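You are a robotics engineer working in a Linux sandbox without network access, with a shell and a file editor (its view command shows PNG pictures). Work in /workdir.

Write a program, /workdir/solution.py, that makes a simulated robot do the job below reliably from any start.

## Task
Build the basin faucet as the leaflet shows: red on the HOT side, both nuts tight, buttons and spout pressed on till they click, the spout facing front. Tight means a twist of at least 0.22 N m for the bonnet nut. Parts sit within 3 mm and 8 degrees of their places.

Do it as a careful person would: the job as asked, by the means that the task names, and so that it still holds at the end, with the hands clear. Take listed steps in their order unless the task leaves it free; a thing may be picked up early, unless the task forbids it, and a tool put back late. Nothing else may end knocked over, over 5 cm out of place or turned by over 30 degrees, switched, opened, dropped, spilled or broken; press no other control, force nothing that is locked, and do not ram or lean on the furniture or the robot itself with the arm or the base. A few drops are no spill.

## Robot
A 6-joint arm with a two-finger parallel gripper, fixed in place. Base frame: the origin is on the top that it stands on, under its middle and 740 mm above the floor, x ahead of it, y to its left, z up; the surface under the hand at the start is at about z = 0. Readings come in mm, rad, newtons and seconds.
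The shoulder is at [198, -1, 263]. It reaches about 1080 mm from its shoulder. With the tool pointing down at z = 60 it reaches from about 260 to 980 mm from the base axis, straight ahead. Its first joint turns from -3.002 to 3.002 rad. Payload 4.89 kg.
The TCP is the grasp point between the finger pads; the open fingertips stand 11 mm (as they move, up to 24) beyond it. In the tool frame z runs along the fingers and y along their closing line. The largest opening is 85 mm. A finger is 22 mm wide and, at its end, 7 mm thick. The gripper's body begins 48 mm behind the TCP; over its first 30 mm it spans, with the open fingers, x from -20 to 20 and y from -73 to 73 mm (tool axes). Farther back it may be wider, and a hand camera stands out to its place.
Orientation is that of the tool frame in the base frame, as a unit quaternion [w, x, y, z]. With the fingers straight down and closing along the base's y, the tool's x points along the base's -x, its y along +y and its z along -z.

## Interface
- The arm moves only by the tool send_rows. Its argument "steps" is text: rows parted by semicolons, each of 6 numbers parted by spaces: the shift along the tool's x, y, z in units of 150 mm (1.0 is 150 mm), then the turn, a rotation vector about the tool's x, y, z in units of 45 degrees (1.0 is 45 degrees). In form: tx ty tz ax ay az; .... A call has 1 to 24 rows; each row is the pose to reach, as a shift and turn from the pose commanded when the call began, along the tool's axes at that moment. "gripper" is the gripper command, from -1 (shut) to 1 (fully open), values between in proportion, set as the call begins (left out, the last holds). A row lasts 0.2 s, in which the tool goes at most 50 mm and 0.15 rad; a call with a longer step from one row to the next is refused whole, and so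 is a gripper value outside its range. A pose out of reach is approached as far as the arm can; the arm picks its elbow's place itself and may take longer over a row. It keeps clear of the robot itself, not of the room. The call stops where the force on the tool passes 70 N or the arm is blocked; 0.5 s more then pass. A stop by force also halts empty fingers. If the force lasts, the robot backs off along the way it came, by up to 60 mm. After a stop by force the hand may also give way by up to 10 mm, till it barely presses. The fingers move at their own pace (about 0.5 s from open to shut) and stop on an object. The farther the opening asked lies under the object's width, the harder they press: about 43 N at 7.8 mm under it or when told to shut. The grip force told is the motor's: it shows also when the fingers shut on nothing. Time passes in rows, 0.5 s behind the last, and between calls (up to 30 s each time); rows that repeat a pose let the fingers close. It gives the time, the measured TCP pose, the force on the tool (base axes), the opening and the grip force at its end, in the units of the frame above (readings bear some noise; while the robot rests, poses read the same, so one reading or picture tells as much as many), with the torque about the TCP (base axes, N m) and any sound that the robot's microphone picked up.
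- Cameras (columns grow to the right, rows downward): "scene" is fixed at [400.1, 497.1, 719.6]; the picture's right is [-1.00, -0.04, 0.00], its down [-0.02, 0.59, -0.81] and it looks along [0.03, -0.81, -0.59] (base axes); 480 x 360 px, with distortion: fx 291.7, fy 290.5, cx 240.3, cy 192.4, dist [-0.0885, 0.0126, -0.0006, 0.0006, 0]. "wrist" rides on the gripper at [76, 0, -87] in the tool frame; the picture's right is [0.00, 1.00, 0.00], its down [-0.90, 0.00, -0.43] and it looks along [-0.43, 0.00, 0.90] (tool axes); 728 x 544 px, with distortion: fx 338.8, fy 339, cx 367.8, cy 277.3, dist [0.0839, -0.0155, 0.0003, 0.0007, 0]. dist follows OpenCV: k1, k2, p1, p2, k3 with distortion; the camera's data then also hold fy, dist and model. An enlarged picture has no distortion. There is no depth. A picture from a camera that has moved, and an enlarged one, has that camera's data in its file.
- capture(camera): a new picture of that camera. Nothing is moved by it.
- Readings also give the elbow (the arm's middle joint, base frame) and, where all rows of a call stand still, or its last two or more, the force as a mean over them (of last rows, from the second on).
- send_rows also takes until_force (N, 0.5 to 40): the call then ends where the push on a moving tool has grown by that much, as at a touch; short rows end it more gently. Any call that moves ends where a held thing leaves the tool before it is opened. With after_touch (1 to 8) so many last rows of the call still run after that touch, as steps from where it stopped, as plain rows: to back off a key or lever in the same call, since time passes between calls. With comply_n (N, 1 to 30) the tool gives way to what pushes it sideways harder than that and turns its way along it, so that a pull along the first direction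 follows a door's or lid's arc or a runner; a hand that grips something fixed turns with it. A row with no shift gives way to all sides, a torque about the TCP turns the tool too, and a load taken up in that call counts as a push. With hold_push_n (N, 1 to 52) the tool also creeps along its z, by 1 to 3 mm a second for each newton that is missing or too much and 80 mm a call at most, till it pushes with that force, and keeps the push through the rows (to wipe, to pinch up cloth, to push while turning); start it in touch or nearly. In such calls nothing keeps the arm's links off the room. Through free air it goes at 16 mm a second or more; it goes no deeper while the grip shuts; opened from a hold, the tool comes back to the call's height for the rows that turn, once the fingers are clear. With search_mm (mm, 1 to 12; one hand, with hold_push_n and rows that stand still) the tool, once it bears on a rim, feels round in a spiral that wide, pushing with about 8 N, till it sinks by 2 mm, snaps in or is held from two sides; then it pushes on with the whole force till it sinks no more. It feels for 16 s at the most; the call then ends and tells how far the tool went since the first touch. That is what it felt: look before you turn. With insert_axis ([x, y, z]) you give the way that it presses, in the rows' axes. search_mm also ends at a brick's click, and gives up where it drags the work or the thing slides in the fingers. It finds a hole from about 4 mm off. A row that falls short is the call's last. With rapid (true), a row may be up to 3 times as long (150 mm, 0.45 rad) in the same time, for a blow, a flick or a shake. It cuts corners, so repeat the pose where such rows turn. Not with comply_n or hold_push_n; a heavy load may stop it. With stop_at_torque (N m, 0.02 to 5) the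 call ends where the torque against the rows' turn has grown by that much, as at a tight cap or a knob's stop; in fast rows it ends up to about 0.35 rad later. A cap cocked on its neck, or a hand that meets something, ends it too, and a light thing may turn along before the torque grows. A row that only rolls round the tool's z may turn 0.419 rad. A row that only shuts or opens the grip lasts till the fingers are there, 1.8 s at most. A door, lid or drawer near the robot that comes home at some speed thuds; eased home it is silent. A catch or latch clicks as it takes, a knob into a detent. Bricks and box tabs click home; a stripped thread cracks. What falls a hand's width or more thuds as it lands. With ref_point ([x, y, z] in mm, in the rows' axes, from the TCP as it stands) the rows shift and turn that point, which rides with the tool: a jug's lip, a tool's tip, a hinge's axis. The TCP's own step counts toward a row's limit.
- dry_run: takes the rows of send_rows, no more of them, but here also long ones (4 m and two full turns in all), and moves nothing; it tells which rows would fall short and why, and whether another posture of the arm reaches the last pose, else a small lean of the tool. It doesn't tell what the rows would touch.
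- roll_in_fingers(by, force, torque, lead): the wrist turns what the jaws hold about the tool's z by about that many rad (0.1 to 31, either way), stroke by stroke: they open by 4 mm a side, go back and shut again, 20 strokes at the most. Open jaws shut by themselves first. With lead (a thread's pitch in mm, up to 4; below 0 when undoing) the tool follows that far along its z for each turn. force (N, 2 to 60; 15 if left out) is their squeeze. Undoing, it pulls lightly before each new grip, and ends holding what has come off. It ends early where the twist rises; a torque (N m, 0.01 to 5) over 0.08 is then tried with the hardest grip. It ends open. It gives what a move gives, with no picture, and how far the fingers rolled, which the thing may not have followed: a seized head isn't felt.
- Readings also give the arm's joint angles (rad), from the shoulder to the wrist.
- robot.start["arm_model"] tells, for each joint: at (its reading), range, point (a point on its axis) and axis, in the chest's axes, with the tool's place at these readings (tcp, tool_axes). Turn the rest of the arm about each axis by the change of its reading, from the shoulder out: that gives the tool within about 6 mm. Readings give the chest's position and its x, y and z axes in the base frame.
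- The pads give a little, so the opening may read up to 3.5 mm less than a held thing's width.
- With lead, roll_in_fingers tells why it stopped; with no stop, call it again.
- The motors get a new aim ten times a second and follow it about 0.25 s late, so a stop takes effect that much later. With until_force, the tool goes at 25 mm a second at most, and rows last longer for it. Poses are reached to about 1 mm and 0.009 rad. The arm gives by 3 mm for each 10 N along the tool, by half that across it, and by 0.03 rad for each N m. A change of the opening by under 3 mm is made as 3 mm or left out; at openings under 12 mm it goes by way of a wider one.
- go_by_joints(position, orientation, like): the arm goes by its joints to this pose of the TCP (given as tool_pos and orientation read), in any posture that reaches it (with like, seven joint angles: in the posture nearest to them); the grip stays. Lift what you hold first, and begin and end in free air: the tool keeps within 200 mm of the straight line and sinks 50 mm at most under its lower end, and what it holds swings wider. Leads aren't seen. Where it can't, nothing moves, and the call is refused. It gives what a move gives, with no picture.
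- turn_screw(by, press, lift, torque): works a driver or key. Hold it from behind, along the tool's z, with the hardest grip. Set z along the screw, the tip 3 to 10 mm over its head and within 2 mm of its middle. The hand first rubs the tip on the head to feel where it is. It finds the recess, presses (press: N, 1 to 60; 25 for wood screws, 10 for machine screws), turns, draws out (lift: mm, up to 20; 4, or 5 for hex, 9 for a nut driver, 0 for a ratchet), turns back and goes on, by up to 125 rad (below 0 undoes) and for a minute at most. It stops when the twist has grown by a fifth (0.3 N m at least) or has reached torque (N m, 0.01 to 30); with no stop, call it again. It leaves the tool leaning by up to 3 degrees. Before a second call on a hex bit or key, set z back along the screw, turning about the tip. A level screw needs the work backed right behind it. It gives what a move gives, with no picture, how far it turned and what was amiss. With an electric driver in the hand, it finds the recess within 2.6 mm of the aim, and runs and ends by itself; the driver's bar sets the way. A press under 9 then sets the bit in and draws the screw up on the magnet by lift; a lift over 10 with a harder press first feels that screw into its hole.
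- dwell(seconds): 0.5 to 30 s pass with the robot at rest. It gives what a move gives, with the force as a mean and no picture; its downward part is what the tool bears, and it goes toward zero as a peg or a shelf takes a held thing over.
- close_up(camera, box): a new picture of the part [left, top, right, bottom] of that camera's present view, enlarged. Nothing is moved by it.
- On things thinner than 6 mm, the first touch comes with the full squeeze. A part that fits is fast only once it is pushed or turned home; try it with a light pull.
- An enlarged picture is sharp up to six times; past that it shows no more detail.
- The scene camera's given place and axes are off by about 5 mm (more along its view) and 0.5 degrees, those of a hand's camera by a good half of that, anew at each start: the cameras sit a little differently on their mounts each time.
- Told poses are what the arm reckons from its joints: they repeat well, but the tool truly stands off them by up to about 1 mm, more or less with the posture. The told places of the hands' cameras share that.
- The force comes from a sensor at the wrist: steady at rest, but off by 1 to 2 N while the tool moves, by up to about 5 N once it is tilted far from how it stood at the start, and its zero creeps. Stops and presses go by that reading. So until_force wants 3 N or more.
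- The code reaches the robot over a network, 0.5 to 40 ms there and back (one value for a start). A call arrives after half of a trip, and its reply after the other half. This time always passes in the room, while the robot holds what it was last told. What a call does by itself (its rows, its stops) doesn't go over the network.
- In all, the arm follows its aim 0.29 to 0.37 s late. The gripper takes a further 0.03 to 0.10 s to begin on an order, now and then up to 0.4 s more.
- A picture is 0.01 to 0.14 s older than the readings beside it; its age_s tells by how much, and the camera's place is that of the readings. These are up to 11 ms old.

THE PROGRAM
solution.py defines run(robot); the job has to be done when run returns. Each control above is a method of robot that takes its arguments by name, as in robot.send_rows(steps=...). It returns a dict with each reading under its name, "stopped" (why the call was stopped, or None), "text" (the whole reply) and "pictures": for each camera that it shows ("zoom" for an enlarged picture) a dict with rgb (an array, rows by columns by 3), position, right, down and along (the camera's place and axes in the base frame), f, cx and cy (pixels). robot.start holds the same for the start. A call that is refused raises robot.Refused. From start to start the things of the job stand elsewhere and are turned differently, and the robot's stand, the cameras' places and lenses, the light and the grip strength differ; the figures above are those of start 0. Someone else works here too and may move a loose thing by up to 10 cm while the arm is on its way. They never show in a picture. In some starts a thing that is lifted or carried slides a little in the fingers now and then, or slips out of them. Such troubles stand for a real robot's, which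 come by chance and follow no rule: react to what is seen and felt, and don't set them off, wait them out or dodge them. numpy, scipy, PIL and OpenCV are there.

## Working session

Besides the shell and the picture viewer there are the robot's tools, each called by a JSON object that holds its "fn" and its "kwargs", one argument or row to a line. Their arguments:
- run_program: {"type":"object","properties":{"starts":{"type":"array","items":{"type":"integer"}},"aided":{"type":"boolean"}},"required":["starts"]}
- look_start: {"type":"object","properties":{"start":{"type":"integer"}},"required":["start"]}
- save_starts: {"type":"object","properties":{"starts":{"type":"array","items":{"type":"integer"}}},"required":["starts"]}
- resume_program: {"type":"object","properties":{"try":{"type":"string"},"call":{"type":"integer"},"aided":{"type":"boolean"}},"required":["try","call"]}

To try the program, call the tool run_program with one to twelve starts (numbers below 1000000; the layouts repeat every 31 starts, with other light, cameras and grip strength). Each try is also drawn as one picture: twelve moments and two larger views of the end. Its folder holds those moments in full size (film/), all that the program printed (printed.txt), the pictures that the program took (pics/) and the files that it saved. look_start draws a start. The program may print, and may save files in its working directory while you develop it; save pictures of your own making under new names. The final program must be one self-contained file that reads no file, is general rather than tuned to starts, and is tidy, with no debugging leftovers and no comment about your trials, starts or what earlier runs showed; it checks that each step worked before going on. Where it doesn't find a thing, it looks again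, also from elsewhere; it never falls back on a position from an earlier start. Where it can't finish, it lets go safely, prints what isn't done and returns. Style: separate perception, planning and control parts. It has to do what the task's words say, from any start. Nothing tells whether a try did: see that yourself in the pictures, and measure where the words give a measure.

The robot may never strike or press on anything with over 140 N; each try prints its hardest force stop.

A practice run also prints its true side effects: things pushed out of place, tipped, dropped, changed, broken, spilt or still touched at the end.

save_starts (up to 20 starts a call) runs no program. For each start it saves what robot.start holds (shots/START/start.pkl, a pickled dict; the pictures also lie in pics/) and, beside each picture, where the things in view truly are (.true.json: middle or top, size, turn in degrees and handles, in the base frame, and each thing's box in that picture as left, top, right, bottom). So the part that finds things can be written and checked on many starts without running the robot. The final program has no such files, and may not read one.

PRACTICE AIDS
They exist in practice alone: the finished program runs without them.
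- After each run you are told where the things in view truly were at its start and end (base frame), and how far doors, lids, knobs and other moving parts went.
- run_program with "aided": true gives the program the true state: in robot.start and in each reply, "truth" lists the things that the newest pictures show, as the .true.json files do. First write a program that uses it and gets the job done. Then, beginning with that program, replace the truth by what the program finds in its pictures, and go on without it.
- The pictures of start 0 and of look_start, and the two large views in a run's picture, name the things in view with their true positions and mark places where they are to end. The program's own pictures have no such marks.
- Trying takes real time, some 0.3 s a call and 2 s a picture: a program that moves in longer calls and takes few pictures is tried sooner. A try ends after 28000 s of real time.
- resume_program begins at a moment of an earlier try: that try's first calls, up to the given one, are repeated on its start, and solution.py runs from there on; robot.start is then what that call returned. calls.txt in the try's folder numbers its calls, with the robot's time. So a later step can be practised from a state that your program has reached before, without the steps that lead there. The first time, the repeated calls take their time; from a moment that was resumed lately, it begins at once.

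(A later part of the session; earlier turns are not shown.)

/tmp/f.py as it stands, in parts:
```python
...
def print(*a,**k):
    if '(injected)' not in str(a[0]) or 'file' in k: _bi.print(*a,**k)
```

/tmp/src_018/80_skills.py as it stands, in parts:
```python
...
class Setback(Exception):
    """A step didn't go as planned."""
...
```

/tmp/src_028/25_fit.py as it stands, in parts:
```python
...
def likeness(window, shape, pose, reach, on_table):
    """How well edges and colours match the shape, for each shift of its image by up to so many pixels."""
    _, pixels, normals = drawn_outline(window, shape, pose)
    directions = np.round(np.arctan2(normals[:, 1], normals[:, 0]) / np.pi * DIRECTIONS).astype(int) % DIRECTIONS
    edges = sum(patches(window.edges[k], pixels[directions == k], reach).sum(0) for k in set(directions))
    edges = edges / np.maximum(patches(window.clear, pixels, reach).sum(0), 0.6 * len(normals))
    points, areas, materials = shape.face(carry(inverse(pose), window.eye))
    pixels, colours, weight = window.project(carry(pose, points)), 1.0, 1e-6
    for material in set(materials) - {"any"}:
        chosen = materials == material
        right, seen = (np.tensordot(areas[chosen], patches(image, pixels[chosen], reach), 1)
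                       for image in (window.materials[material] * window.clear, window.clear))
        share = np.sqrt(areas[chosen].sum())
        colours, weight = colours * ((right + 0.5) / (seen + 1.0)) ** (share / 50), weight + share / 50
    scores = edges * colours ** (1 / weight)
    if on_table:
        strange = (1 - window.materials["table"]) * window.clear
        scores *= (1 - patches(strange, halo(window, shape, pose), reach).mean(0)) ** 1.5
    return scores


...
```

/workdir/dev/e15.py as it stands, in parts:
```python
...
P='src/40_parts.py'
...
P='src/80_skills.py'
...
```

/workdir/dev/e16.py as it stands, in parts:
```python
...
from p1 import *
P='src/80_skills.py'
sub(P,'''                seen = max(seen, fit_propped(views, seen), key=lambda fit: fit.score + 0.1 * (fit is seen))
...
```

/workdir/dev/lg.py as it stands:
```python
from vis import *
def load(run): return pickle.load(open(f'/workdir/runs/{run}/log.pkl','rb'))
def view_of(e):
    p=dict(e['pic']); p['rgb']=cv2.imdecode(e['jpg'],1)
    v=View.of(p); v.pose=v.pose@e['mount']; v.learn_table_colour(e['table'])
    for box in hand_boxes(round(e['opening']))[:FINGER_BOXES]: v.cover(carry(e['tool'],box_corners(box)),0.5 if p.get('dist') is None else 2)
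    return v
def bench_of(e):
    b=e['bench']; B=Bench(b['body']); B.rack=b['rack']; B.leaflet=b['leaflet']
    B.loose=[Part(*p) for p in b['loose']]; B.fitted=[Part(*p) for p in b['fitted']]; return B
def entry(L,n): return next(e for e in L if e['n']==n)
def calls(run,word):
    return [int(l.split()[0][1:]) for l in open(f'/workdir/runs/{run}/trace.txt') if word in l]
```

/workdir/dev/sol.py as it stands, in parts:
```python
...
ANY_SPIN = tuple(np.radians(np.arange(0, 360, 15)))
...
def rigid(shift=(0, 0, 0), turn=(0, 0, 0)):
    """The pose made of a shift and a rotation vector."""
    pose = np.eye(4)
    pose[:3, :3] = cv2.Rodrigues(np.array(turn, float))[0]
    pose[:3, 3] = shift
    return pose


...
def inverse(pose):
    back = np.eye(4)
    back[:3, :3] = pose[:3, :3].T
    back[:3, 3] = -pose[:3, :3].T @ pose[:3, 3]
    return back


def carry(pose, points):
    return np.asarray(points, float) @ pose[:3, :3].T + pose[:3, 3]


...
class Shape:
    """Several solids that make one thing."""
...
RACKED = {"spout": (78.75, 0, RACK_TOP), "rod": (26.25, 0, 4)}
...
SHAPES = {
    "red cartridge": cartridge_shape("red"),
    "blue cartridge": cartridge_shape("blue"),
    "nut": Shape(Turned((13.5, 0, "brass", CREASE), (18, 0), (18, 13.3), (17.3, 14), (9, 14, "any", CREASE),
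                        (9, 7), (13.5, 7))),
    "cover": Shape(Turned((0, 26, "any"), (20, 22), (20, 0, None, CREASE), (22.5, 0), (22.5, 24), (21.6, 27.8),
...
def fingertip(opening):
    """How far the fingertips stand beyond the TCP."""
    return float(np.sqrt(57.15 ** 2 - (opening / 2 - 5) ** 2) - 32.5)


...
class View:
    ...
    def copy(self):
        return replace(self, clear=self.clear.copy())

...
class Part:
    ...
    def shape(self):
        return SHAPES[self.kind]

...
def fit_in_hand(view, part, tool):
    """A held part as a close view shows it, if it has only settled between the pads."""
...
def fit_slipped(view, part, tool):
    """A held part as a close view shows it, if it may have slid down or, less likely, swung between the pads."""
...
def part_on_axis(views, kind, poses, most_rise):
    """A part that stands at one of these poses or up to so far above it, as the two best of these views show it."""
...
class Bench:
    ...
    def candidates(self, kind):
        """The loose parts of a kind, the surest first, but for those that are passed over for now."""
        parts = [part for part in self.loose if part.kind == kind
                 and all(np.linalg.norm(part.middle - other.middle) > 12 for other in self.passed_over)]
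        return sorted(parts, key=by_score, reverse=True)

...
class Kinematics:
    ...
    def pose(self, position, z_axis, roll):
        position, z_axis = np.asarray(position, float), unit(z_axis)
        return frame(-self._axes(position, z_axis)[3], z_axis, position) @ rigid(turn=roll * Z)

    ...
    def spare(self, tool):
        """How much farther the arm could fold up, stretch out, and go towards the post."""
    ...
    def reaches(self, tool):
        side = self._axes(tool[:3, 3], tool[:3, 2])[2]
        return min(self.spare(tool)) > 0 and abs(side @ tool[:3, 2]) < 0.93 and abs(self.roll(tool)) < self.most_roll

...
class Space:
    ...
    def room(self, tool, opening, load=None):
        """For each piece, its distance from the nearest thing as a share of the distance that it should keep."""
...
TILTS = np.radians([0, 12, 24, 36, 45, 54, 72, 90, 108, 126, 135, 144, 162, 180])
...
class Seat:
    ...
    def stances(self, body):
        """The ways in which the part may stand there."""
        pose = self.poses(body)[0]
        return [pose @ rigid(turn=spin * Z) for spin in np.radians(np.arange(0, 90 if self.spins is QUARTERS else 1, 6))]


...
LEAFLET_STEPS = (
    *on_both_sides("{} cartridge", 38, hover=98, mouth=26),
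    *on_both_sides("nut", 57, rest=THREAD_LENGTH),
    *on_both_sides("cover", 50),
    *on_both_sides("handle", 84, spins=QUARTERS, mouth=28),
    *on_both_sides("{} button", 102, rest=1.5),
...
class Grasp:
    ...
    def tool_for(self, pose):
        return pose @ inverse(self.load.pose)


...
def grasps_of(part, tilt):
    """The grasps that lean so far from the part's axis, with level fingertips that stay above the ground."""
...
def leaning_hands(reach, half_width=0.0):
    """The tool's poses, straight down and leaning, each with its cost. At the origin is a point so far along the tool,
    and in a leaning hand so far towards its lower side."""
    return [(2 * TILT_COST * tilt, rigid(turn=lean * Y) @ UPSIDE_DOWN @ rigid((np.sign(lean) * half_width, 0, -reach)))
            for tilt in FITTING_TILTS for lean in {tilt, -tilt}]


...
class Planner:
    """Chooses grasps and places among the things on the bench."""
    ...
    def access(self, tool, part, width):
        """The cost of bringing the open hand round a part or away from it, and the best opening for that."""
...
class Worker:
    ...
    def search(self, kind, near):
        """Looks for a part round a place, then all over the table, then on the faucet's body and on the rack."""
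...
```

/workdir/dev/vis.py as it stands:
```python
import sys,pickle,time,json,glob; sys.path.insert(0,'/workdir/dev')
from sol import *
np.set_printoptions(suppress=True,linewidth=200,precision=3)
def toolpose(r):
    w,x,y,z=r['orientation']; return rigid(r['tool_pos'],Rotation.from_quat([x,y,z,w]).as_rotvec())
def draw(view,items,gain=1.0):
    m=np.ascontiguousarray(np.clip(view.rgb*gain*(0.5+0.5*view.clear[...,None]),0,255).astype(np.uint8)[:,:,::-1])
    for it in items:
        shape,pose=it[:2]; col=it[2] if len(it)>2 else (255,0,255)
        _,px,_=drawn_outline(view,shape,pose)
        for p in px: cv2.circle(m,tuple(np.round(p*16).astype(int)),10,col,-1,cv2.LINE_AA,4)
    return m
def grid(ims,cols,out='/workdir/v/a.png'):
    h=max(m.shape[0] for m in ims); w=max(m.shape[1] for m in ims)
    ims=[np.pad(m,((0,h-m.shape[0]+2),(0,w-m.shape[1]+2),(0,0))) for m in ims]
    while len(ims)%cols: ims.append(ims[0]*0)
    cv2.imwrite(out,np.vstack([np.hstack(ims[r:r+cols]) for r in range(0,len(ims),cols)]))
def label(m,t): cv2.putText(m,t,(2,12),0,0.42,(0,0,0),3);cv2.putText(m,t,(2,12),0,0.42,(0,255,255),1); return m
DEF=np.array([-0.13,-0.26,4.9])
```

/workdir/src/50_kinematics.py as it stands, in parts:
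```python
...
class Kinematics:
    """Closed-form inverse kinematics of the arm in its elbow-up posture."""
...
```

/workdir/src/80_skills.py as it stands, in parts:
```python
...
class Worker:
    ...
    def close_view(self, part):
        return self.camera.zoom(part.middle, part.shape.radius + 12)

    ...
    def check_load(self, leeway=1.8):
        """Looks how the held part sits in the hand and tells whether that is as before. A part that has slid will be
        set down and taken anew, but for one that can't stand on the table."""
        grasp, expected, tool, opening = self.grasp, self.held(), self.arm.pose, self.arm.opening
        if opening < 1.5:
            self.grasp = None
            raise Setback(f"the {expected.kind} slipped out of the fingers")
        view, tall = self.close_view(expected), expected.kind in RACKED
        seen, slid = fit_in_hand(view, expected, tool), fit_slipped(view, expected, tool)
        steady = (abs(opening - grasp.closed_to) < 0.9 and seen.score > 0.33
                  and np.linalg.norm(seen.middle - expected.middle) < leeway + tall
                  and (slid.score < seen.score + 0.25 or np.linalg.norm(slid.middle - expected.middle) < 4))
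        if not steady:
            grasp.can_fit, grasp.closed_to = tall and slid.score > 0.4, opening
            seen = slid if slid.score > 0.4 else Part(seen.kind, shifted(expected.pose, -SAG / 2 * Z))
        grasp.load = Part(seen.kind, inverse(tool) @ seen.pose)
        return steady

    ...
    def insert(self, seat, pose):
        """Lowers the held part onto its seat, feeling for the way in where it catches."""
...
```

```bash
cd /workdir; python3 - <<'E'
import re,glob
for f in sorted(glob.glob('runs/0{}*/trace.txt'.format('[23]'))):
    L=open(f).read().split('\n')
    for i,l in enumerate(L):
        if '] pinch' in l:
            g=re.search(r'\[ *(\S+) +(\S+) +(\S+) *\] j6.* w (\S+) g (\S+)',L[i-1]); 
            nxt=[m for m in L[i+1:i+30] if 'check_load' in m or 'SETBACK' in m or 'INJECT' in m][:2]
            fit=[m for m in L[i+1:i+30] if 'fit_in_hand' in m][:2]
            ins=[m for m in L[i+1:i+90] if 'inspect spout seal' in m][:1]
            print(f[5:-10],l.split()[0],g and g.groups()[2:],'LEFT' if 'left the' in L[i-1] else '',' | '.join(m.split('] ')[1][:32].replace('check_load','') for m in nxt), [m[-6:].strip() for m in fit], [m.split('->')[1][:30] for m in ins])
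E
```

```text
021_start2 [33 ('27.9', '24.5', '1.0')  SETBACK the seal is no longer wh ['q0.99', 'q1.00'] []
021_start7 [34 ('26.4', '24.3', '0.8')   ['q0.97', 'q0.99'] []
021_start7 [57 ('76.8', '25.0', '18.3')   ['q0.62', 'q0.98'] []
021_start7 [74 ('76.4', '24.3', '1.6')   ['q0.62', 'q0.98'] []
022_start4 [33 ('26.2', '23.5', '1.3')   ['q0.99', 'q0.85'] []
022_start4 [88 ('76.5', '24.8', '19.0')   ['q0.57', 'q0.98'] []
022_start7 [34 ('26.5', '23.7', '0.5')   ['q0.83', 'q0.89'] []
022_start7 [57 ('76.6', '24.3', '14.7')   ['q0.63', 'q0.98'] []
022_start7 [82 ('76.6', '25.0', '8.9')   ['q0.62', 'q1.00'] []
022_start7 [115 ('76.3', '24.0', '11.9')   ['q0.52', 'q0.98'] []
022_start7 [154 ('76.5', '25.0', '17.7')   ['q0.68', 'q0.98'] []
022_start7 [173 ('76.5', '24.0', '0.0')   ['q0.67', 'q0.98'] []
023_start4 [39 ('28.1', '23.5', '0.4')  SETBACK the seal is no longer wh ['q0.82', 'q0.12'] []
024_start4 [39 ('28.5', '23.5', '1.6')   ['q0.79', 'q0.46'] []
024_start7 [40 ('27.4', '23.7', '1.7')   ['q0.76', 'q0.81'] []
024_start7 [131 ('27.7', '23.7', '1.4')  SETBACK the arm stopped on its w ['q0.76', 'q0.71'] []
025_start4 [39 ('28.5', '23.5', '1.1')   ['q0.81', 'q0.50'] []
025_start7 [40 ('27.1', '23.7', '0.9')   ['q0.81', 'q0.80'] []
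026_start27 [33 ('27.2', '23.5', '1.0')   ['q0.86', 'q0.82'] []
026_start7 [34 ('26.1', '23.7', '0.7')   ['q0.83', 'q0.83'] []
028_start25 [445 ('29.', '23.1', '1.8')   3.50 -> True  |   -> True  ['q0.69', 'q0.69'] [' seal@[-0.3 -6.4 50.7] lean0.1']
028_start28 [344 ('28.2', '23.2', '1.5')   3.50 -> True  |   -> True  ['q0.77', 'q0.72'] [' seal@[-0.  -6.1 50.3] lean0.1']
030_start1 [41 ('29.7', '23.0', '1.1')   3.50 -> True  |   -> True  ['q0.86', 'q0.72'] [' seal@[ 0.1 -5.7 50.8] lean0.0']
030_start7 [40 ('28.5', '23.0', '1.2')   3.50 -> True  |   -> True  ['q0.79', 'q0.73'] [' seal@[ 0.2 -5.2 51. ] lean0.0']
031_start62 [358 ('27.2', '23.0', '0.8')   3.50 -> True  |   -> True  ['q0.78', 'q0.83'] [' seal@[-0.1 -6.  50.2] lean0.0']
031_start65 [375 ('26.3', '23.5', '1.0')   3.50 -> True  |   -> True  ['q0.86', 'q0.93'] [' seal@[-0.4 -5.6 50.4] lean0.0']
031_start66 [350 ('27.4', '22.8', '1.0')   3.50 -> True  |   -> False  ['q0.78', 'q0.63'] []
031_start66 [376 ('26.8', '22.8', '0.1') LEFT  3.50 -> True  |   -> False  ['q0.71', 'q0.07'] []
031_start66 [400 ('26.9', '22.8', '1.0')   3.50 -> True  |   -> False  ['q0.76', 'q0.56'] [' seal@[-0.2 -6.2 50.5] lean0.0']
031_start66 [424 ('27.1', '23.2', '2.0')   3.50 -> True  |   -> False  ['q0.87', 'q0.08'] [' seal@[-0.2 -6.2 50.5] lean0.0']
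031_start66 [450 ('27.9', '23.2', '0.7')   3.50 -> True  |   -> True  ['q0.75', 'q0.78'] [' seal@[-0.2 -6.2 50.5] lean0.0']
031_start68 [387 ('28.3', '23.1', '1.5')   3.50 -> True  |   -> True  ['q0.83', 'q0.85'] [' seal@[-0.3 -6.4 50.3] lean0.1']
031_start75 [395 ('26.9', '22.8', '1.0')   3.50 -> True  |   -> True  ['q0.75', 'q0.85'] [' seal@[-0.1 -5.9 50.9] lean0.1']
031_start76 [406 ('27.8', '23.2', '1.4')   3.50 -> True  |   -> False  ['q0.85', 'q0.06'] [' seal@[-0.2 -6.7 50.5] lean0.1']
031_start76 [432 ('26.6', '23.2', '1.2')   3.50 -> True  |   -> False  ['q0.85', 'q0.06'] [' seal@[-0.2 -6.7 50.5] lean0.1']
031_start76 [458 ('27.', '23.2', '0.9')   3.50 -> True  |   -> True  ['q0.81', 'q0.80'] [' seal@[-0.2 -6.7 50.5] lean0.1']
031_start77 [410 ('27.', '23.2', '0.9') LEFT  3.50 -> True  |   -> True  ['q0.79', 'q0.77'] [' seal@[ 0.1 -5.8 50.6] lean0.1']
031_start78 [414 ('28.2', '22.1', '3.2')   3.50 -> True  |   -> True  ['q0.64', 'q0.64'] [' seal@[-0.6 -6.3 51. ] lean0.1']
031_start88 [480 ('27.9', '23.1', '1.2')   3.50 -> True  |   -> True  ['q0.79', 'q0.78'] [' seal@[ 0.  -6.5 50.7] lean0.1']
031_start90 [339 ('28.2', '23.2', '1.2')   3.50 -> True  |   -> True  ['q0.77', 'q0.77'] [' seal@[ 0.2 -5.2 50.3] lean0.1']
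035_start104 [1031 ('28.5', '22.4', '3.0')   3.50 -> True  | INJECT drop [-106.5    5.4  120. ['q0.74'] [' None ']
035_start104 [1063 ('28.3', '23.1', '1.1')   3.50 -> True  |   -> True  ['q0.76', 'q0.81'] [' seal@[-0.6 -6.2 50.9] lean0.1']
035_start111 [771 ('27.9', '22.8', '1.6')   3.50 -> True  | INJECT drop [-60.2 -44.1 133. ] ['q0.74'] [' None (1.5s)']
035_start111 [807 ('27.1', '22.8', '1.5')   3.50 -> True  |   -> True  ['q0.75', 'q0.74'] [' seal@[-0.3 -6.2 50.7] lean0.1']
035_start115 [1076 ('27.6', '22.9', '1.8')   3.50 -> True  | INJECT drop [-84.3 -27.2 142.9] ['q0.66'] [' None (1.6s)']
035_start115 [1109 ('27.6', '22.9', '1.6')   3.50 -> True  |   -> True  ['q0.73', 'q0.74'] [' seal@[ 0.  -5.5 50.7] lean0.0']
035_start94 [1202 ('28.4', '23.5', '0.7')   3.50 -> True  | INJECT drop [  0.   -6.1 169.9] ['q0.83'] [' None (1.5s)']
035_start94 [1238 ('34.3', '22.9', '0.9')   3.50 -> True  |  3.50 -> True  ['q0.62', 'q0.79'] [' seal@[-0.2 -5.7 50.6] lean0.0']
035_start94 [1259 ('33.6', '23.1', '1.3')   3.50 -> True  |  3.50 -> True  ['q0.79', 'q0.79'] [' seal@[-0.2 -5.7 50.6] lean0.0']
035_start94 [1280 ('27.8', '23.1', '1.2')   3.50 -> True  |   -> True  ['q0.79', 'q0.72'] [' seal@[-0.2 -5.7 50.6] lean0.0']
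039_start104 [986 ('27.1', '23.1', '1.4')   3.50 -> True  | INJECT drop [-105.8    8.1  119. ['q0.80'] [' None ']
039_start104 [1017 ('27.4', '22.8', '2.6')   3.50 -> True  |   -> True  ['q0.74', 'q0.72'] [' seal@[ 0.1 -5.8 50.9] lean0.0']
039_start115 [732 ('27.2', '23.2', '1.0')   3.50 -> True  | INJECT drop [-148.3  -53.    60. ['q0.74'] [' None ']
039_start115 [763 ('27.7', '23.5', '1.2')   3.50 -> True  |   -> True  ['q0.79', 'q0.71'] [' None ']
039_start115 [858 ('27.6', '22.9', '1.6')   3.50 -> True  |   -> True  ['q0.74', 'q0.76'] [' seal@[-0.6 -5.7 50.6] lean0.1']
039_start94 [750 ('28.2', '23.1', '1.1')   3.50 -> True  | INJECT drop [ -0.1  -6.5 171.3] ['q0.84'] [' None (1.5s)']
039_start94 [785 ('26.6', '23.5', '0.7')   3.50 -> True  |   -> True  ['q0.80', 'q0.82'] [' None ']
039_start98 [1092 ('27.5', '23.1', '1.2')   3.50 -> True  | INJECT drop [-53.1   7.  154.3] ['q0.82'] [' None ']
039_start98 [1131 ('28.', '23.1', '0.4')   3.50 -> True  |   -> True  ['q0.77', 'q0.76'] [' seal@[ 0.1 -6.1 50.6] lean0.1']
```

```bash
cd /workdir; cat dev/p1.py; cat > dev/t25.py <<'E'
from lg import *
import sol, re
runs=sorted(glob.glob('/workdir/runs/031*'))+['/workdir/runs/039_start133']
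old=[];new=[]
def nodark(shape):
    s=Shape(*shape.solids,spacing=shape.spacing); p,n,m=shape.skin; m=m.copy(); m[m=='dark']='any'; s.__dict__['skin']=(p,n,m); return s
A=SHAPES['cover']; Bs=nodark(A)
for r in runs:
    run=r.split('/')[-1]; L=load(run); T=open(r+'/trace.txt').read().split('\n')
    ns=[int(l.split()[0][1:]) for l in T if 'fit_in_hand  -> cover' in l]
    out=[]
    for n in ns:
        e=entry(L,n); v=view_of(e); p=Part(e['load'][0],e['tool']@e['load'][1])
        if p.pose[2,3]<60: continue
        sc=[]
        for S in (A,Bs):
            SHAPES['cover']=S; sc+= [fit_in_hand(v,p,e['tool']).score, fit_slipped(v,p,e['tool']).score]
        out.append('%.2f/%.2f>%.2f/%.2f'%tuple(sc))
    print(run,*out)
    # seats: views of nut inspections = no cover there; cover inspections
    out=[]
    for word in ('part_on_axis  -> nut','part_on_axis  -> cover'):
        for l in [l for l in T if word in l][-3:]:
            n=int(l.split()[0][1:]); e=entry(L,n); v=view_of(e); x=float(re.search(r'@\[ *(\S+)',l)[1])
            seat=LEAFLET_STEPS[4+(x>0)]; sc=[]
            for S in (A,Bs):
                SHAPES['cover']=S; sc.append(part_on_axis([v],'cover',seat.stances(e['bench']['body']),30 if 'nut' in word else 8).score)
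            out.append(word[17:20]+' %.2f>%.2f'%tuple(sc))
    print('     ',*out,flush=True)
E
cd dev; python3 t25.py
```

```text
import re
def sub(path,old,new,count=1):
    s=open(path).read()
    assert s.count(old)>=1,(path,old[:60])
    assert count!=1 or s.count(old)==1,('ambiguous',path,old[:60])
    open(path,'w').write(s.replace(old,new))
def between(path,start,end,new):
    s=open(path).read(); i=s.index(start); j=s.index(end,i) if end else len(s)
    open(path,'w').write(s[:i]+new+s[j:])
031_start62 0.44/0.47>0.55/0.60 0.52/0.51>0.72/0.71
      nut 0.10>0.07 nut 0.08>0.08 nut 0.13>0.08 cov 0.67>0.65 cov 0.62>0.61
031_start65 0.27/0.34>0.44/0.55 0.36/0.35>0.59/0.56 0.41/0.38>0.64/0.65
      nut 0.10>0.07 nut 0.13>0.10 nut 0.11>0.09 cov 0.71>0.70 cov 0.61>0.65
031_start66 0.53/0.53>0.69/0.69 0.55/0.55>0.70/0.70
      nut 0.12>0.09 nut 0.06>0.11 nut 0.14>0.11 cov 0.71>0.69 cov 0.63>0.62
031_start68 0.41/0.39>0.68/0.67 0.32/0.31>0.62/0.65 0.36/0.34>0.63/0.64
      nut 0.13>0.11 nut 0.10>0.08 nut 0.11>0.19 cov 0.69>0.66 cov 0.66>0.68
031_start72 0.55/0.56>0.71/0.72 0.46/0.48>0.70/0.72
      nut 0.12>0.09 nut 0.10>0.07 nut 0.11>0.11 cov 0.67>0.66 cov 0.64>0.65
031_start75 0.50/0.46>0.67/0.67 0.57/0.61>0.64/0.68
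      nut 0.12>0.09 nut 0.14>0.11 nut 0.11>0.09 cov 0.66>0.63 cov 0.58>0.60
031_start76 0.58/0.58>0.64/0.64 0.34/0.32>0.70/0.68
      nut 0.08>0.05 nut 0.08>0.07 nut 0.15>0.12 cov 0.71>0.70 cov 0.65>0.70
031_start77 0.28/0.32>0.45/0.63 0.12/0.29>0.20/0.64 0.38/0.29>0.71/0.70 0.38/0.23>0.65/0.64
      nut 0.11>0.08 nut 0.09>0.08 nut 0.09>0.10 cov 0.62>0.66 cov 0.64>0.70
031_start78 0.45/0.45>0.61/0.62 0.36/0.31>0.63/0.61
      nut 0.10>0.07 nut 0.06>0.05 nut 0.11>0.09 cov 0.68>0.68 cov 0.66>0.71
031_start87 0.39/0.38>0.62/0.61 0.63/0.61>0.73/0.72
      nut 0.10>0.07 nut 0.09>0.07 nut 0.09>0.06 cov 0.67>0.67 cov 0.57>0.71
031_start88 0.33/0.32>0.63/0.61 0.36/0.35>0.65/0.65 0.34/0.38>0.72/0.71
      nut 0.10>0.08 nut 0.13>0.10 nut 0.08>0.07 cov 0.63>0.66 cov 0.57>0.66
031_start90 0.45/0.47>0.63/0.67 0.48/0.48>0.69/0.69
      nut 0.10>0.07 nut 0.09>0.08 nut 0.10>0.09 cov 0.67>0.66 cov 0.61>0.64
039_start133 0.32/0.35>0.65/0.66 0.31/0.39>0.64/0.63 0.39/0.36>0.55/0.56 0.29/0.34>0.56/0.55 0.31/0.34>0.56/0.56 0.31/0.34>0.55/0.54 0.31/0.33>0.53/0.54 0.31/0.34>0.54/0.53 0.32/0.33>0.56/0.61 0.33/0.35>0.72/0.66
      nut 0.12>0.09 nut 0.07>0.10 nut 0.13>0.11 cov 0.13>0.12 cov 0.08>0.06 cov 0.57>0.68
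```

```bash
cd /workdir; cat > dev/e17.py <<'E'
import sys; sys.path.insert(0,'dev'); from p1 import *
sub('src/25_fit.py','''    for material in set(materials) - {"any"}:''','''    for material in set(materials) - ({"any"} if on_table else {"any", "dark"}):  # a bore is dark only on the table''')
sub('src/80_skills.py','''        if opening < 1.5:
            self.grasp = None
            raise Setback(f"the {expected.kind} slipped out of the fingers")
        view, tall = self.close_view(expected), expected.kind in RACKED
        seen, slid = fit_in_hand(view, expected, tool), fit_slipped(view, expected, tool)
''','''        view, tall = self.close_view(expected), expected.kind in RACKED
        seen, slid = fit_in_hand(view, expected, tool), fit_slipped(view, expected, tool)
        if opening < 1.5 or expected.kind == "seal" and max(seen.score, slid.score) < 0.2:
            self.grasp = None
            raise Setback(f"the {expected.kind} slipped out of the fingers")
''')
E
python3 dev/e17.py; dev/mk.sh; cat src/45_bench.py src/50_kinematics.py; cat > dev/t26.py <<'E'
from lg import *
for run,n,kind,step in (('039_start133',764,'handle',7),('039_start126',67,'red cartridge',0)):
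    L=load(run); e=[e for e in L if e['n']<=n][-1]; b=bench_of(e)
    kin=Kinematics(pickle.load(open(f"/workdir/shots/{int(run.split('start')[1])%31}/start.pkl",'rb')))
    print(run,e['n'],[(p.kind,carry(inverse(b.body),p.middle).round()) for p in b.loose])
    print('body',b.body[:3,3],'leaflet',carry(inverse(b.body),b.leaflet[:3,3]),'rack',carry(inverse(b.body),b.rack[:3,3]))
E
cd dev; python3 t26.py; cd ..; W=200 dev/tr.sh 039_start133 755 775 'bench|pinp|fit_|SETB|grasps|drag'; W=200 dev/tr.sh 039_start126 55 70 'bench|pinp|fit_|SETB|grasps|drag'
```

```text
# =====================================================================================================================
# Perception: what stands where
# =====================================================================================================================

WOOD_BLOCK = ((-105, -50, 0), (105, 50, 28))
BODY_BLOCKS = (WOOD_BLOCK, ((-80, -27, 28), (80, 27, PLATE_TOP)), ((-126, -14, 0), (126, 14, 8)),
               ((-5, 13, PLATE_TOP), (5, 23, GUIDE_TOP)))
RACK_BLOCK = ((-105, -27.5, 0), (105, 27.5, RACK_TOP))
ROBOT_PLATE, ROBOT_PEDESTAL = ((-150, -217, 67), (153, 147, 94)), ((-110, -110, 0), (110, 110, 67))
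POST_AT, POST_RADIUS = np.array([-96.0, -174.0]), 48.0  # the post that stands on the robot's plate
TABLE = np.array([(-640, -330, 0), (640, 455, 0)])  # in the body's frame; a wall rises from its back edge
SHELF_FRONT, SHELF_HEIGHT = 270.0, 725.0


def block_skin(block, spacing):
    """Points on the top and the sides of a block."""
    low, high = np.array(block, float)
    points = lattice(*(np.linspace(a, b, int((b - a) / spacing) + 2) for a, b in zip(low, high)))
    return points[(points[:, :2] == low[:2]).any(1) | (points == high).any(1)]


def leaflet_skin():
    face = on_leaflet(np.linspace(-LEAFLET_HALF, LEAFLET_HALF, 36), np.linspace(0, 1, 25))
    back = face * [1, 1 - LEAFLET_DEPTH / LEAFLET_LEAN, 1] + LEAFLET_DEPTH * Y
    return np.vstack([face, back])


def depth_under_plate(part):
    """How far a part stands in under the overhang of the robot's plate, counted from a finger's width before it."""
    (low, high), place = np.array(ROBOT_PLATE)[:, :2], part.middle[:2]
    return max(0.0, 22 + part.shape.radius - np.maximum(low - place, place - high).max())


class Bench:
    """The large things, the loose parts and the parts that are built in."""

    def __init__(self, body):
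        self.body, self.leaflet, self.rack = body, None, None
        self.loose, self.fitted, self.passed_over = [], [], []

    def blocks(self):
        placed = [(self.body, block) for block in BODY_BLOCKS] + [(self.rack, RACK_BLOCK)]
        return [(pose, block) for pose, block in placed if pose is not None]

    def obstacles(self, without=None):
        """Points on everything that the hand must keep clear of, but for the table."""
        along, back = np.arange(*TABLE[:, 0], 25), TABLE[1, 1]
        clouds = [carry(pose, block_skin(block, 6)) for pose, block in self.blocks()]
        clouds += [carry(self.body, BODY.hull), block_skin(ROBOT_PLATE, 10), block_skin(ROBOT_PEDESTAL, 15),
                   np.array([(*POST_AT, z) + POST_RADIUS * level(angle)
                             for z in range(100, 500, 15) for angle in np.arange(0, 6.2, 0.3)]),
                   carry(self.body, lattice(along, [back], np.arange(0, SHELF_HEIGHT, 25))),
                   carry(self.body, lattice(along, np.arange(SHELF_FRONT, back, 25), [SHELF_HEIGHT]))]
        clouds += [part.hull for part in self.loose + self.fitted if part is not without]
        if self.leaflet is not None:
            clouds.append(carry(self.leaflet, leaflet_skin()))
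        return np.vstack(clouds)

    def on_table(self, point):
        local = carry(inverse(self.body), point)[:2]
        return bool((local > TABLE[0, :2]).all() and (local < TABLE[1, :2]).all())

    def racked(self):
        return [part for part in self.loose if part.kind in RACKED and part.lean < 0.5]

    def missing_from_rack(self):
        return [kind for kind in RACKED if all(part.kind != kind for part in self.fitted + self.racked())]

    def without_known_parts(self, view):
        view = view.copy()
        for part in self.fitted + self.racked():
            view.speckle(part.hull, 3)
        view.speckle(carry(self.body, BODY.hull[BODY.hull[:, 2] > PLATE_TOP + 1]), 3)
        if self.leaflet is not None:
            view.cover(carry(self.leaflet, leaflet_skin()), 4)
        return view

    def update(self, view, middle, radius):
        """Takes in what a view shows of the parts on the table round a place."""
        def inside(point):
            return (self.on_table(point) and np.linalg.norm((point - middle)[:2]) < radius
                    and angle_between(view.eye - point, Z) < 0.95)

        view = self.without_known_parts(view)
        found = [lying_chrome(view, kind, middle, radius) for kind in self.missing_from_rack()]
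        found = [part for part in found if part and part.score > SURE_SCORE and self.on_table(part.middle)]
        for pose, block in self.blocks() + [(np.eye(4), ROBOT_PLATE)]:
            view.cover(carry(pose, block_skin(block, 30)), 1)
        for part in self.loose:
            part.score *= 0.9
        self.loose = distinct([part for part in self.loose if not has_gone(view, part)] + found + parts_in(view, SHAPES, inside))

    def update_tops(self, view, kind):
        """Takes in the parts of a kind that have come to lie on the faucet's body or on the rack."""
        view = self.without_known_parts(view)
        for pose, (low, high) in self.blocks():
            def inside(point):
                local = carry(inverse(pose), point)[:2]
                return (local > low[:2]).all() and (local < high[:2]).all()

            self.loose = distinct(self.loose + parts_in(view, [kind], inside, high[2]))

    def update_rack(self, views, middle, radius):
        """Finds the rack, and the spout and the rod as far as they stand on it."""
        rack = find_rack(views, middle, radius, self.body)
        if rack is not None:
            former, expected = self.racked(), [part.kind for part in self.racked()] if self.rack is not None else RACKED
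            found = [part_on_rack(views, kind, rack) for kind in RACKED if all(part.kind != kind for part in self.fitted)]
            self.rack, self.loose = rack, [part for part in self.loose if part not in former]
            self.loose += [part for part in found if part.kind in expected or part.score > 0.4]

    def candidates(self, kind):
        """The loose parts of a kind, the surest first, but for those that are passed over for now."""
        parts = [part for part in self.loose if part.kind == kind
                 and all(np.linalg.norm(part.middle - other.middle) > 12 for other in self.passed_over)]
        return sorted(parts, key=by_score, reverse=True)

    def fitted_at(self, part):
        """The built-in part that this one has been seen as, if any."""
        return next((other for other in self.fitted if other.kind == part.kind and gap(other.pose, part.pose) < 10), None)

    def forget(self, part):
        self.loose = [other for other in self.loose if other is not part]


# =====================================================================================================================
# Planning: what the arm can reach
# =====================================================================================================================

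LEAST_SPAN, LEAST_RADIUS, POST_DISTANCE = 160.0, 230.0, 114.0  # nearer than these, the arm meets the robot itself


class Kinematics:
    """Closed-form inverse kinematics of the arm in its elbow-up posture."""

    def __init__(self, start):
        model = start["arm_model"]
        points = np.array(model["point"]) + start["chest position"]
        side = np.array(model["axis"][1])
        outward = -np.array(model["axis"][5])
        in_plane = points - np.outer(points @ side, side)
        self.shoulder = points[0]
        self.upper_arm = np.linalg.norm(in_plane[3] - in_plane[1])
        self.forearm = np.linalg.norm(in_plane[4] - in_plane[3])
        self.aside = (points[6] - points[0]) @ side
        self.wrist = (points[6] - points[5]) @ outward
        self.tool = np.linalg.norm(np.array(model["tcp"]) + start["chest position"] - points[5] - self.wrist * outward)
        self.most_roll = model["range"][6][1] - 0.08

    def _axes(self, position, z_axis):
        """The wrist's middle, the arm's heading, its sideways axis and the axis of its fifth joint."""
        middle = position - self.tool * z_axis
        out = middle - self.shoulder
        bearing = heading(out) - np.arcsin(min(1.0, self.aside / max(np.hypot(*out[:2]), 1.0)))
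        side = level(bearing + np.pi / 2)
        return middle, level(bearing), side, unit(np.cross(z_axis, side))

    def roll(self, tool):
        """The last joint's angle at this pose."""
        fifth = self._axes(tool[:3, 3], tool[:3, 2])[3]
        return float(np.arctan2(fifth @ tool[:3, 1], -fifth @ tool[:3, 0]))

    def pose(self, position, z_axis, roll):
        position, z_axis = np.asarray(position, float), unit(z_axis)
        return frame(-self._axes(position, z_axis)[3], z_axis, position) @ rigid(turn=roll * Z)

    def links(self, tool):
        """The corners of the arm's centre line from the shoulder to the hand, and the span from shoulder to wrist."""
        middle, ahead, side, fifth = self._axes(tool[:3, 3], tool[:3, 2])
        joint = middle - self.wrist * fifth
        out, up = (joint - self.shoulder) @ ahead, joint[2] - self.shoulder[2]
        span = np.hypot(out, up)
        cosine = (span ** 2 + self.upper_arm ** 2 - self.forearm ** 2) / (2 * span * self.upper_arm)
        lean = np.arctan2(out, up) - np.arccos(np.clip(cosine, -1, 1))
        elbow, aside = self.shoulder + self.upper_arm * (np.sin(lean) * ahead + np.cos(lean) * Z), self.aside * side
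        return np.array([self.shoulder + aside, elbow + aside, elbow, joint - aside, joint, middle,
                         carry(tool, -170 * Z)]), span

    def spare(self, tool):
        """How much farther the arm could fold up, stretch out, and go towards the post."""
        corners, span = self.links(tool)
        line = np.linspace(corners[:-1], corners[1:], 7).reshape(-1, 3)
        from_post = np.linalg.norm(np.vstack([line, carry(tool, [0 * Z, CAMERA_AT])])[:, :2] - POST_AT, axis=1)
        return (min(span - LEAST_SPAN, np.hypot(*(corners[5] - self.shoulder)[:2]) - LEAST_RADIUS),
                self.upper_arm + self.forearm - 10 - span,
                min(from_post[:-2].min() - POST_DISTANCE, from_post[-2:].min() - POST_RADIUS - 30, corners[5, 0] - POST_AT[0]))

    def reaches(self, tool):
        side = self._axes(tool[:3, 3], tool[:3, 2])[2]
        return min(self.spare(tool)) > 0 and abs(side @ tool[:3, 2]) < 0.93 and abs(self.roll(tool)) < self.most_roll

    def within_reach(self, tool):
        """A pose near this one that the arm reaches."""
        for _ in range(150):
            spares, out = self.spare(tool), unit((tool[:3, 3] - self.shoulder) * [1, 1, 0])
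            if min(spares) > 0:
                break
            forward = np.copysign(1, out[1]) * np.cross(out, Z)
            tool = shifted(tool, 5 * (out, -out, forward)[np.argmin(spares)])
        return self.pose(tool[:3, 3], tool[:3, 2], np.clip(self.roll(tool), 0.01 - self.most_roll, self.most_roll - 0.01))

    def sweep(self, start, end, step=40.0, turn=0.12):
        """Poses from start to end that go round the arm's own column and keep the last joint in its range."""
        first, last = ((pose[:3, 3] - self.shoulder) for pose in (start, end))
        swing = wrap(heading(last) - heading(first))
        rolls = self.roll(start), self.roll(end)
        between = []
        for share in np.linspace(0, 1, 31)[1:-1]:
            radius = (1 - share) * np.hypot(*first[:2]) + share * np.hypot(*last[:2])
            height = (1 - share) * first[2] + share * last[2]
            between.append(self.within_reach(self.pose(
                self.shoulder + radius * level(heading(first) + share * swing) + height * Z,
                (1 - share) * start[:3, 2] + share * end[:3, 2], (1 - share) * rolls[0] + share * rolls[1])))
        return paced([start, *between, end], step, turn)


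def paced(poses, step, turn):
    """Evenly spaced poses along a way, without its first one, each at most one step and one turn from the last."""
    strides = [max(np.linalg.norm(b[:3, 3] - a[:3, 3]) / step, np.linalg.norm(turn_of(inverse(a) @ b)) / turn, 1e-9)
               for a, b in zip(poses, poses[1:])]
    run = np.r_[0, np.cumsum(strides)]
    stops = np.interp(np.linspace(0, run[-1], int(np.ceil(run[-1])) + 1)[1:], run, np.arange(len(poses)))
    legs = np.minimum(stops.astype(int), len(poses) - 2)
    return [blend(poses[leg], poses[leg + 1], stop - leg) for leg, stop in zip(legs, stops)]


def pointing_down(position, facing):
    """The tool pose with the fingers straight down and the hand camera looking along this heading."""
    return frame(-level(facing), -Z, position)


039_start133 764 [('seal', array([ -59., -134.,    5.])), ('blue button', array([175., 156.,   7.])), ('handle', array([-153.,  199.,    9.])), ('red button', array([196.,  13.,   7.])), ('spout', array([-179.,  137.,   96.])), ('rod', array([-242.,  112.,   63.]))]
body [ 548.544 -259.382    0.045] leaflet [-30.    249.87   -0.259] rack [-267.878  118.767   -0.033]
039_start126 67 [('nut', array([-234.,    4.,    7.])), ('blue cartridge', array([-339.,  138.,   37.])), ('nut', array([-141., -122.,    7.])), ('seal', array([-145.,  135.,    4.])), ('blue button', array([289.,  32.,   8.])), ('handle', array([348.,  78.,   9.])), ('red button', array([226.,  64.,   8.])), ('cover', array([-31., 120.,  17.])), ('handle', array([  66., -144.,    9.])), ('red cartridge', array([-391.,  119.,   14.])), ('cover', array([136., 104.,  17.])), ('rod', array([-263.,   80.,   63.])), ('spout', array([-208.,  121.,   98.]))]
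body [ 549.971 -259.431   -0.03 ] leaflet [ 72.004 238.022  -0.097] rack [-289.522   79.237   -0.006]
[760 1338s] bench seal[ -59 -134]0.74, blue bu[175 156]0.74, handle[-151 199]0.73, red but[196 13]0.21, spout[-179 137]0.01, rod[-242 112]0.01
[763 1346s] bench handle[-153 199]0.66, spout[-179 137]0.01, rod[-242 112]0.01
[764 1346s] pinpoint -> handle@[-153.1 199. -0.2] lean0.0 q0.71 
[764 1346s] grasps handle@[-153. 199. 17.8] lean180.0 q0.66 handle on the COLD side -> [] 
[764 1346s] SETBACK there is no room to get at the handle
[767 1352s] bench handle[-153 199]0.71, spout[-179 137]0.01, rod[-242 112]0.01
[768 1352s] pinpoint -> handle@[-153.3 198.8 -0.2] lean0.0 q0.69 
[773 1365s] fit_freely -> handle@[-152.8 199.3 19.6] lean179.2 q0.60 
[773 1365s] grasps handle@[-152.8 199.3 19.6] lean179.2 q0.71 handle on the COLD side -> [] 
[773 1365s] SETBACK there is no room to get at the handle
[56 134s] bench seal[-146 134]0.77, nut[-234 4]0.64, cover[-30 120]0.56, handle[ 66 -144]0.56, nut[-142 -122]0.55, cover[136 104]0.52, blue ca[-338 138]0.48, rod[-263 80]0.18, spout[-208 121]0.17
[58 141s] bench nut[-234 4]0.79, nut[-141 -122]0.74, seal[-146 134]0.71, cover[-31 120]0.53, blue ca[-339 138]0.50, handle[ 66 -144]0.50, red car[-389 117]0.45 L82, rod[-263 80]0.17, spout[-208 121]0.
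[61 151s] bench nut[-234 4]0.71, blue ca[-339 138]0.71, red car[-391 119]0.44 L82, rod[-263 80]0.15, spout[-208 121]0.14
[62 151s] pinpoint -> red cartridge@[-355.5 129.7 8.6] lean82.0 q0.79 
[67 168s] fit_freely -> red cartridge@[-355.4 130.1 9.1] lean82.0 q0.69 
[67 168s] grasps red cartridge@[-355.4 130.1 9.1] lean82.0 q0.44 red cartridge on the HOT side -> [] 
[67 168s] SETBACK there is no room to get at the red cartridge
```

{"fn": "save_starts", "kwargs": {
  "starts": [126,133]
}}

```text
shots/126: start.pkl, pics/000_scene.true.json, pics/000_wrist.true.json
shots/133: start.pkl, pics/000_scene.true.json, pics/000_wrist.true.json
```

```bash
cd /workdir/dev; cat > t26.py <<'E'
from lg import *
ims=[]
for run,n,kind,step in (('039_start133',764,'handle',7),('039_start126',67,'red cartridge',0)):
    L=load(run); e=[e for e in L if e['n']<=n][-1]; b=bench_of(e)
    ims+= [draw(view_of(x),[],1.2) for x in ([e for e in L if e['n']<=n and e['pic'].get('dist') is not None][-1],)]
    kin=Kinematics(pickle.load(open(f"/workdir/shots/{int(run.split('start')[1])}/start.pkl",'rb')))
    part=b.candidates(kind)[0]; P=Planner(b,kin,e['tool'],part)
    print(run,part.middle,np.hypot(*(part.middle-kin.shoulder)[:2]))
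    res=[]
    for tilt in TILTS:
        for g in grasps_of(part,tilt):
            t=g.tool_for(part.pose)
            if not kin.reaches(t): res.append((-9,tilt,g.width,'reach',np.array(kin.spare(t)).round())); continue
            r=P.space.room(t,g.width+8); res.append((r.min(),tilt,g.width,r.argmin(),t[:3,2].round(2),P.access(t,part,g.width) if r.min()>0.1 else None))
    res.sort(key=lambda x:-x[0]); print(len(res),sum(r[0]==-9 for r in res))
    for r in res[:8]: print(r)
    hull=part.hull; top=hull[hull[:,2]>hull[:,2].max()-1].mean(0)
    res=[]
    for c,h in leaning_hands(fingertip(0),10.5):
        for spin in ANY_SPIN:
            t=rigid(top,spin*Z)@h
            if kin.reaches(t): r=P.space.room(t,0); res.append((r.min().round(2),r.argmin(),round(c),spin.round(2)))
    print('tips',len(res),sorted(res,reverse=True)[:6])
grid(ims,1)
E
python3 t26.py
```

```text
039_start133 [ 700.71  -459.216    9.   ] 788.2819197084029
96 15
(np.float64(0.08515898600174979), np.float64(0.4188790204786391), 37, np.int64(11), array([ 0.31, -0.26, -0.91]), None)
(np.float64(0.025456594193673254), np.float64(0.6283185307179586), 57, np.int64(10), array([ 0.59,  0.05, -0.81]), None)
(np.float64(-0.015752852610512492), np.float64(0.6283185307179586), 57, np.int64(13), array([ 0.59,  0.05, -0.81]), None)
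(np.float64(-0.047966379514178925), np.float64(0.4188790204786391), 57, np.int64(12), array([ 0.41,  0.04, -0.91]), None)
(np.float64(-0.04854091033153622), np.float64(0.6283185307179586), 57, np.int64(10), array([ 0.59,  0.05, -0.81]), None)
(np.float64(-0.04854091033153907), np.float64(0.6283185307179586), 57, np.int64(10), array([ 0.59,  0.05, -0.81]), None)
(np.float64(-0.12062829314067755), np.float64(0.4188790204786391), 57, np.int64(13), array([ 0.41,  0.04, -0.91]), None)
(np.float64(-0.12062829314067755), np.float64(0.4188790204786391), 57, np.int64(13), array([ 0.41,  0.04, -0.91]), None)
tips 115 [(np.float64(0.15), np.int64(10), 7, np.float64(2.88)), (np.float64(0.14), np.int64(12), 7, np.float64(6.02)), (np.float64(0.08), np.int64(13), 7, np.float64(5.24)), (np.float64(0.07), np.int64(10), 7, np.float64(5.5)), (np.float64(0.05), np.int64(13), 7, np.float64(3.14)), (np.float64(0.04), np.int64(12), 7, np.float64(0.0))]
039_start126 [ 940.849 -378.159   13.795] 958.6708299620954
52 34
(np.float64(-0.27898529030052543), np.float64(1.5707963267948966), 18, np.int64(3), array([ 0.13,  0.04, -0.99]), None)
(np.float64(-0.27898529030052543), np.float64(1.5707963267948966), 18, np.int64(2), array([ 0.13,  0.04, -0.99]), None)
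(np.float64(-0.27898529030052543), np.float64(1.8849555921538759), 18, np.int64(3), array([ 0.42,  0.13, -0.9 ]), None)
(np.float64(-0.27898529030052543), np.float64(1.8849555921538759), 18, np.int64(2), array([ 0.42,  0.13, -0.9 ]), None)
(np.float64(-0.3162012059345759), np.float64(1.8849555921538759), 8, np.int64(14), array([ 0.42,  0.13, -0.9 ]), None)
(np.float64(-0.3162012059345763), np.float64(1.8849555921538759), 8, np.int64(14), array([ 0.42,  0.13, -0.9 ]), None)
(np.float64(-0.3579645670886332), np.float64(1.8849555921538759), 8, np.int64(14), array([ 0.42,  0.13, -0.9 ]), None)
(np.float64(-0.3579645670886341), np.float64(1.8849555921538759), 8, np.int64(14), array([ 0.42,  0.13, -0.9 ]), None)
tips 22 [(np.float64(0.82), np.int64(14), 3, np.float64(3.14)), (np.float64(0.82), np.int64(14), 3, np.float64(0.0)), (np.float64(0.75), np.int64(14), 3, np.float64(5.5)), (np.float64(0.75), np.int64(14), 3, np.float64(2.88)), (np.float64(0.75), np.int64(14), 3, np.float64(2.36)), (np.float64(0.51), np.int64(13), 3, np.float64(5.76))]
```

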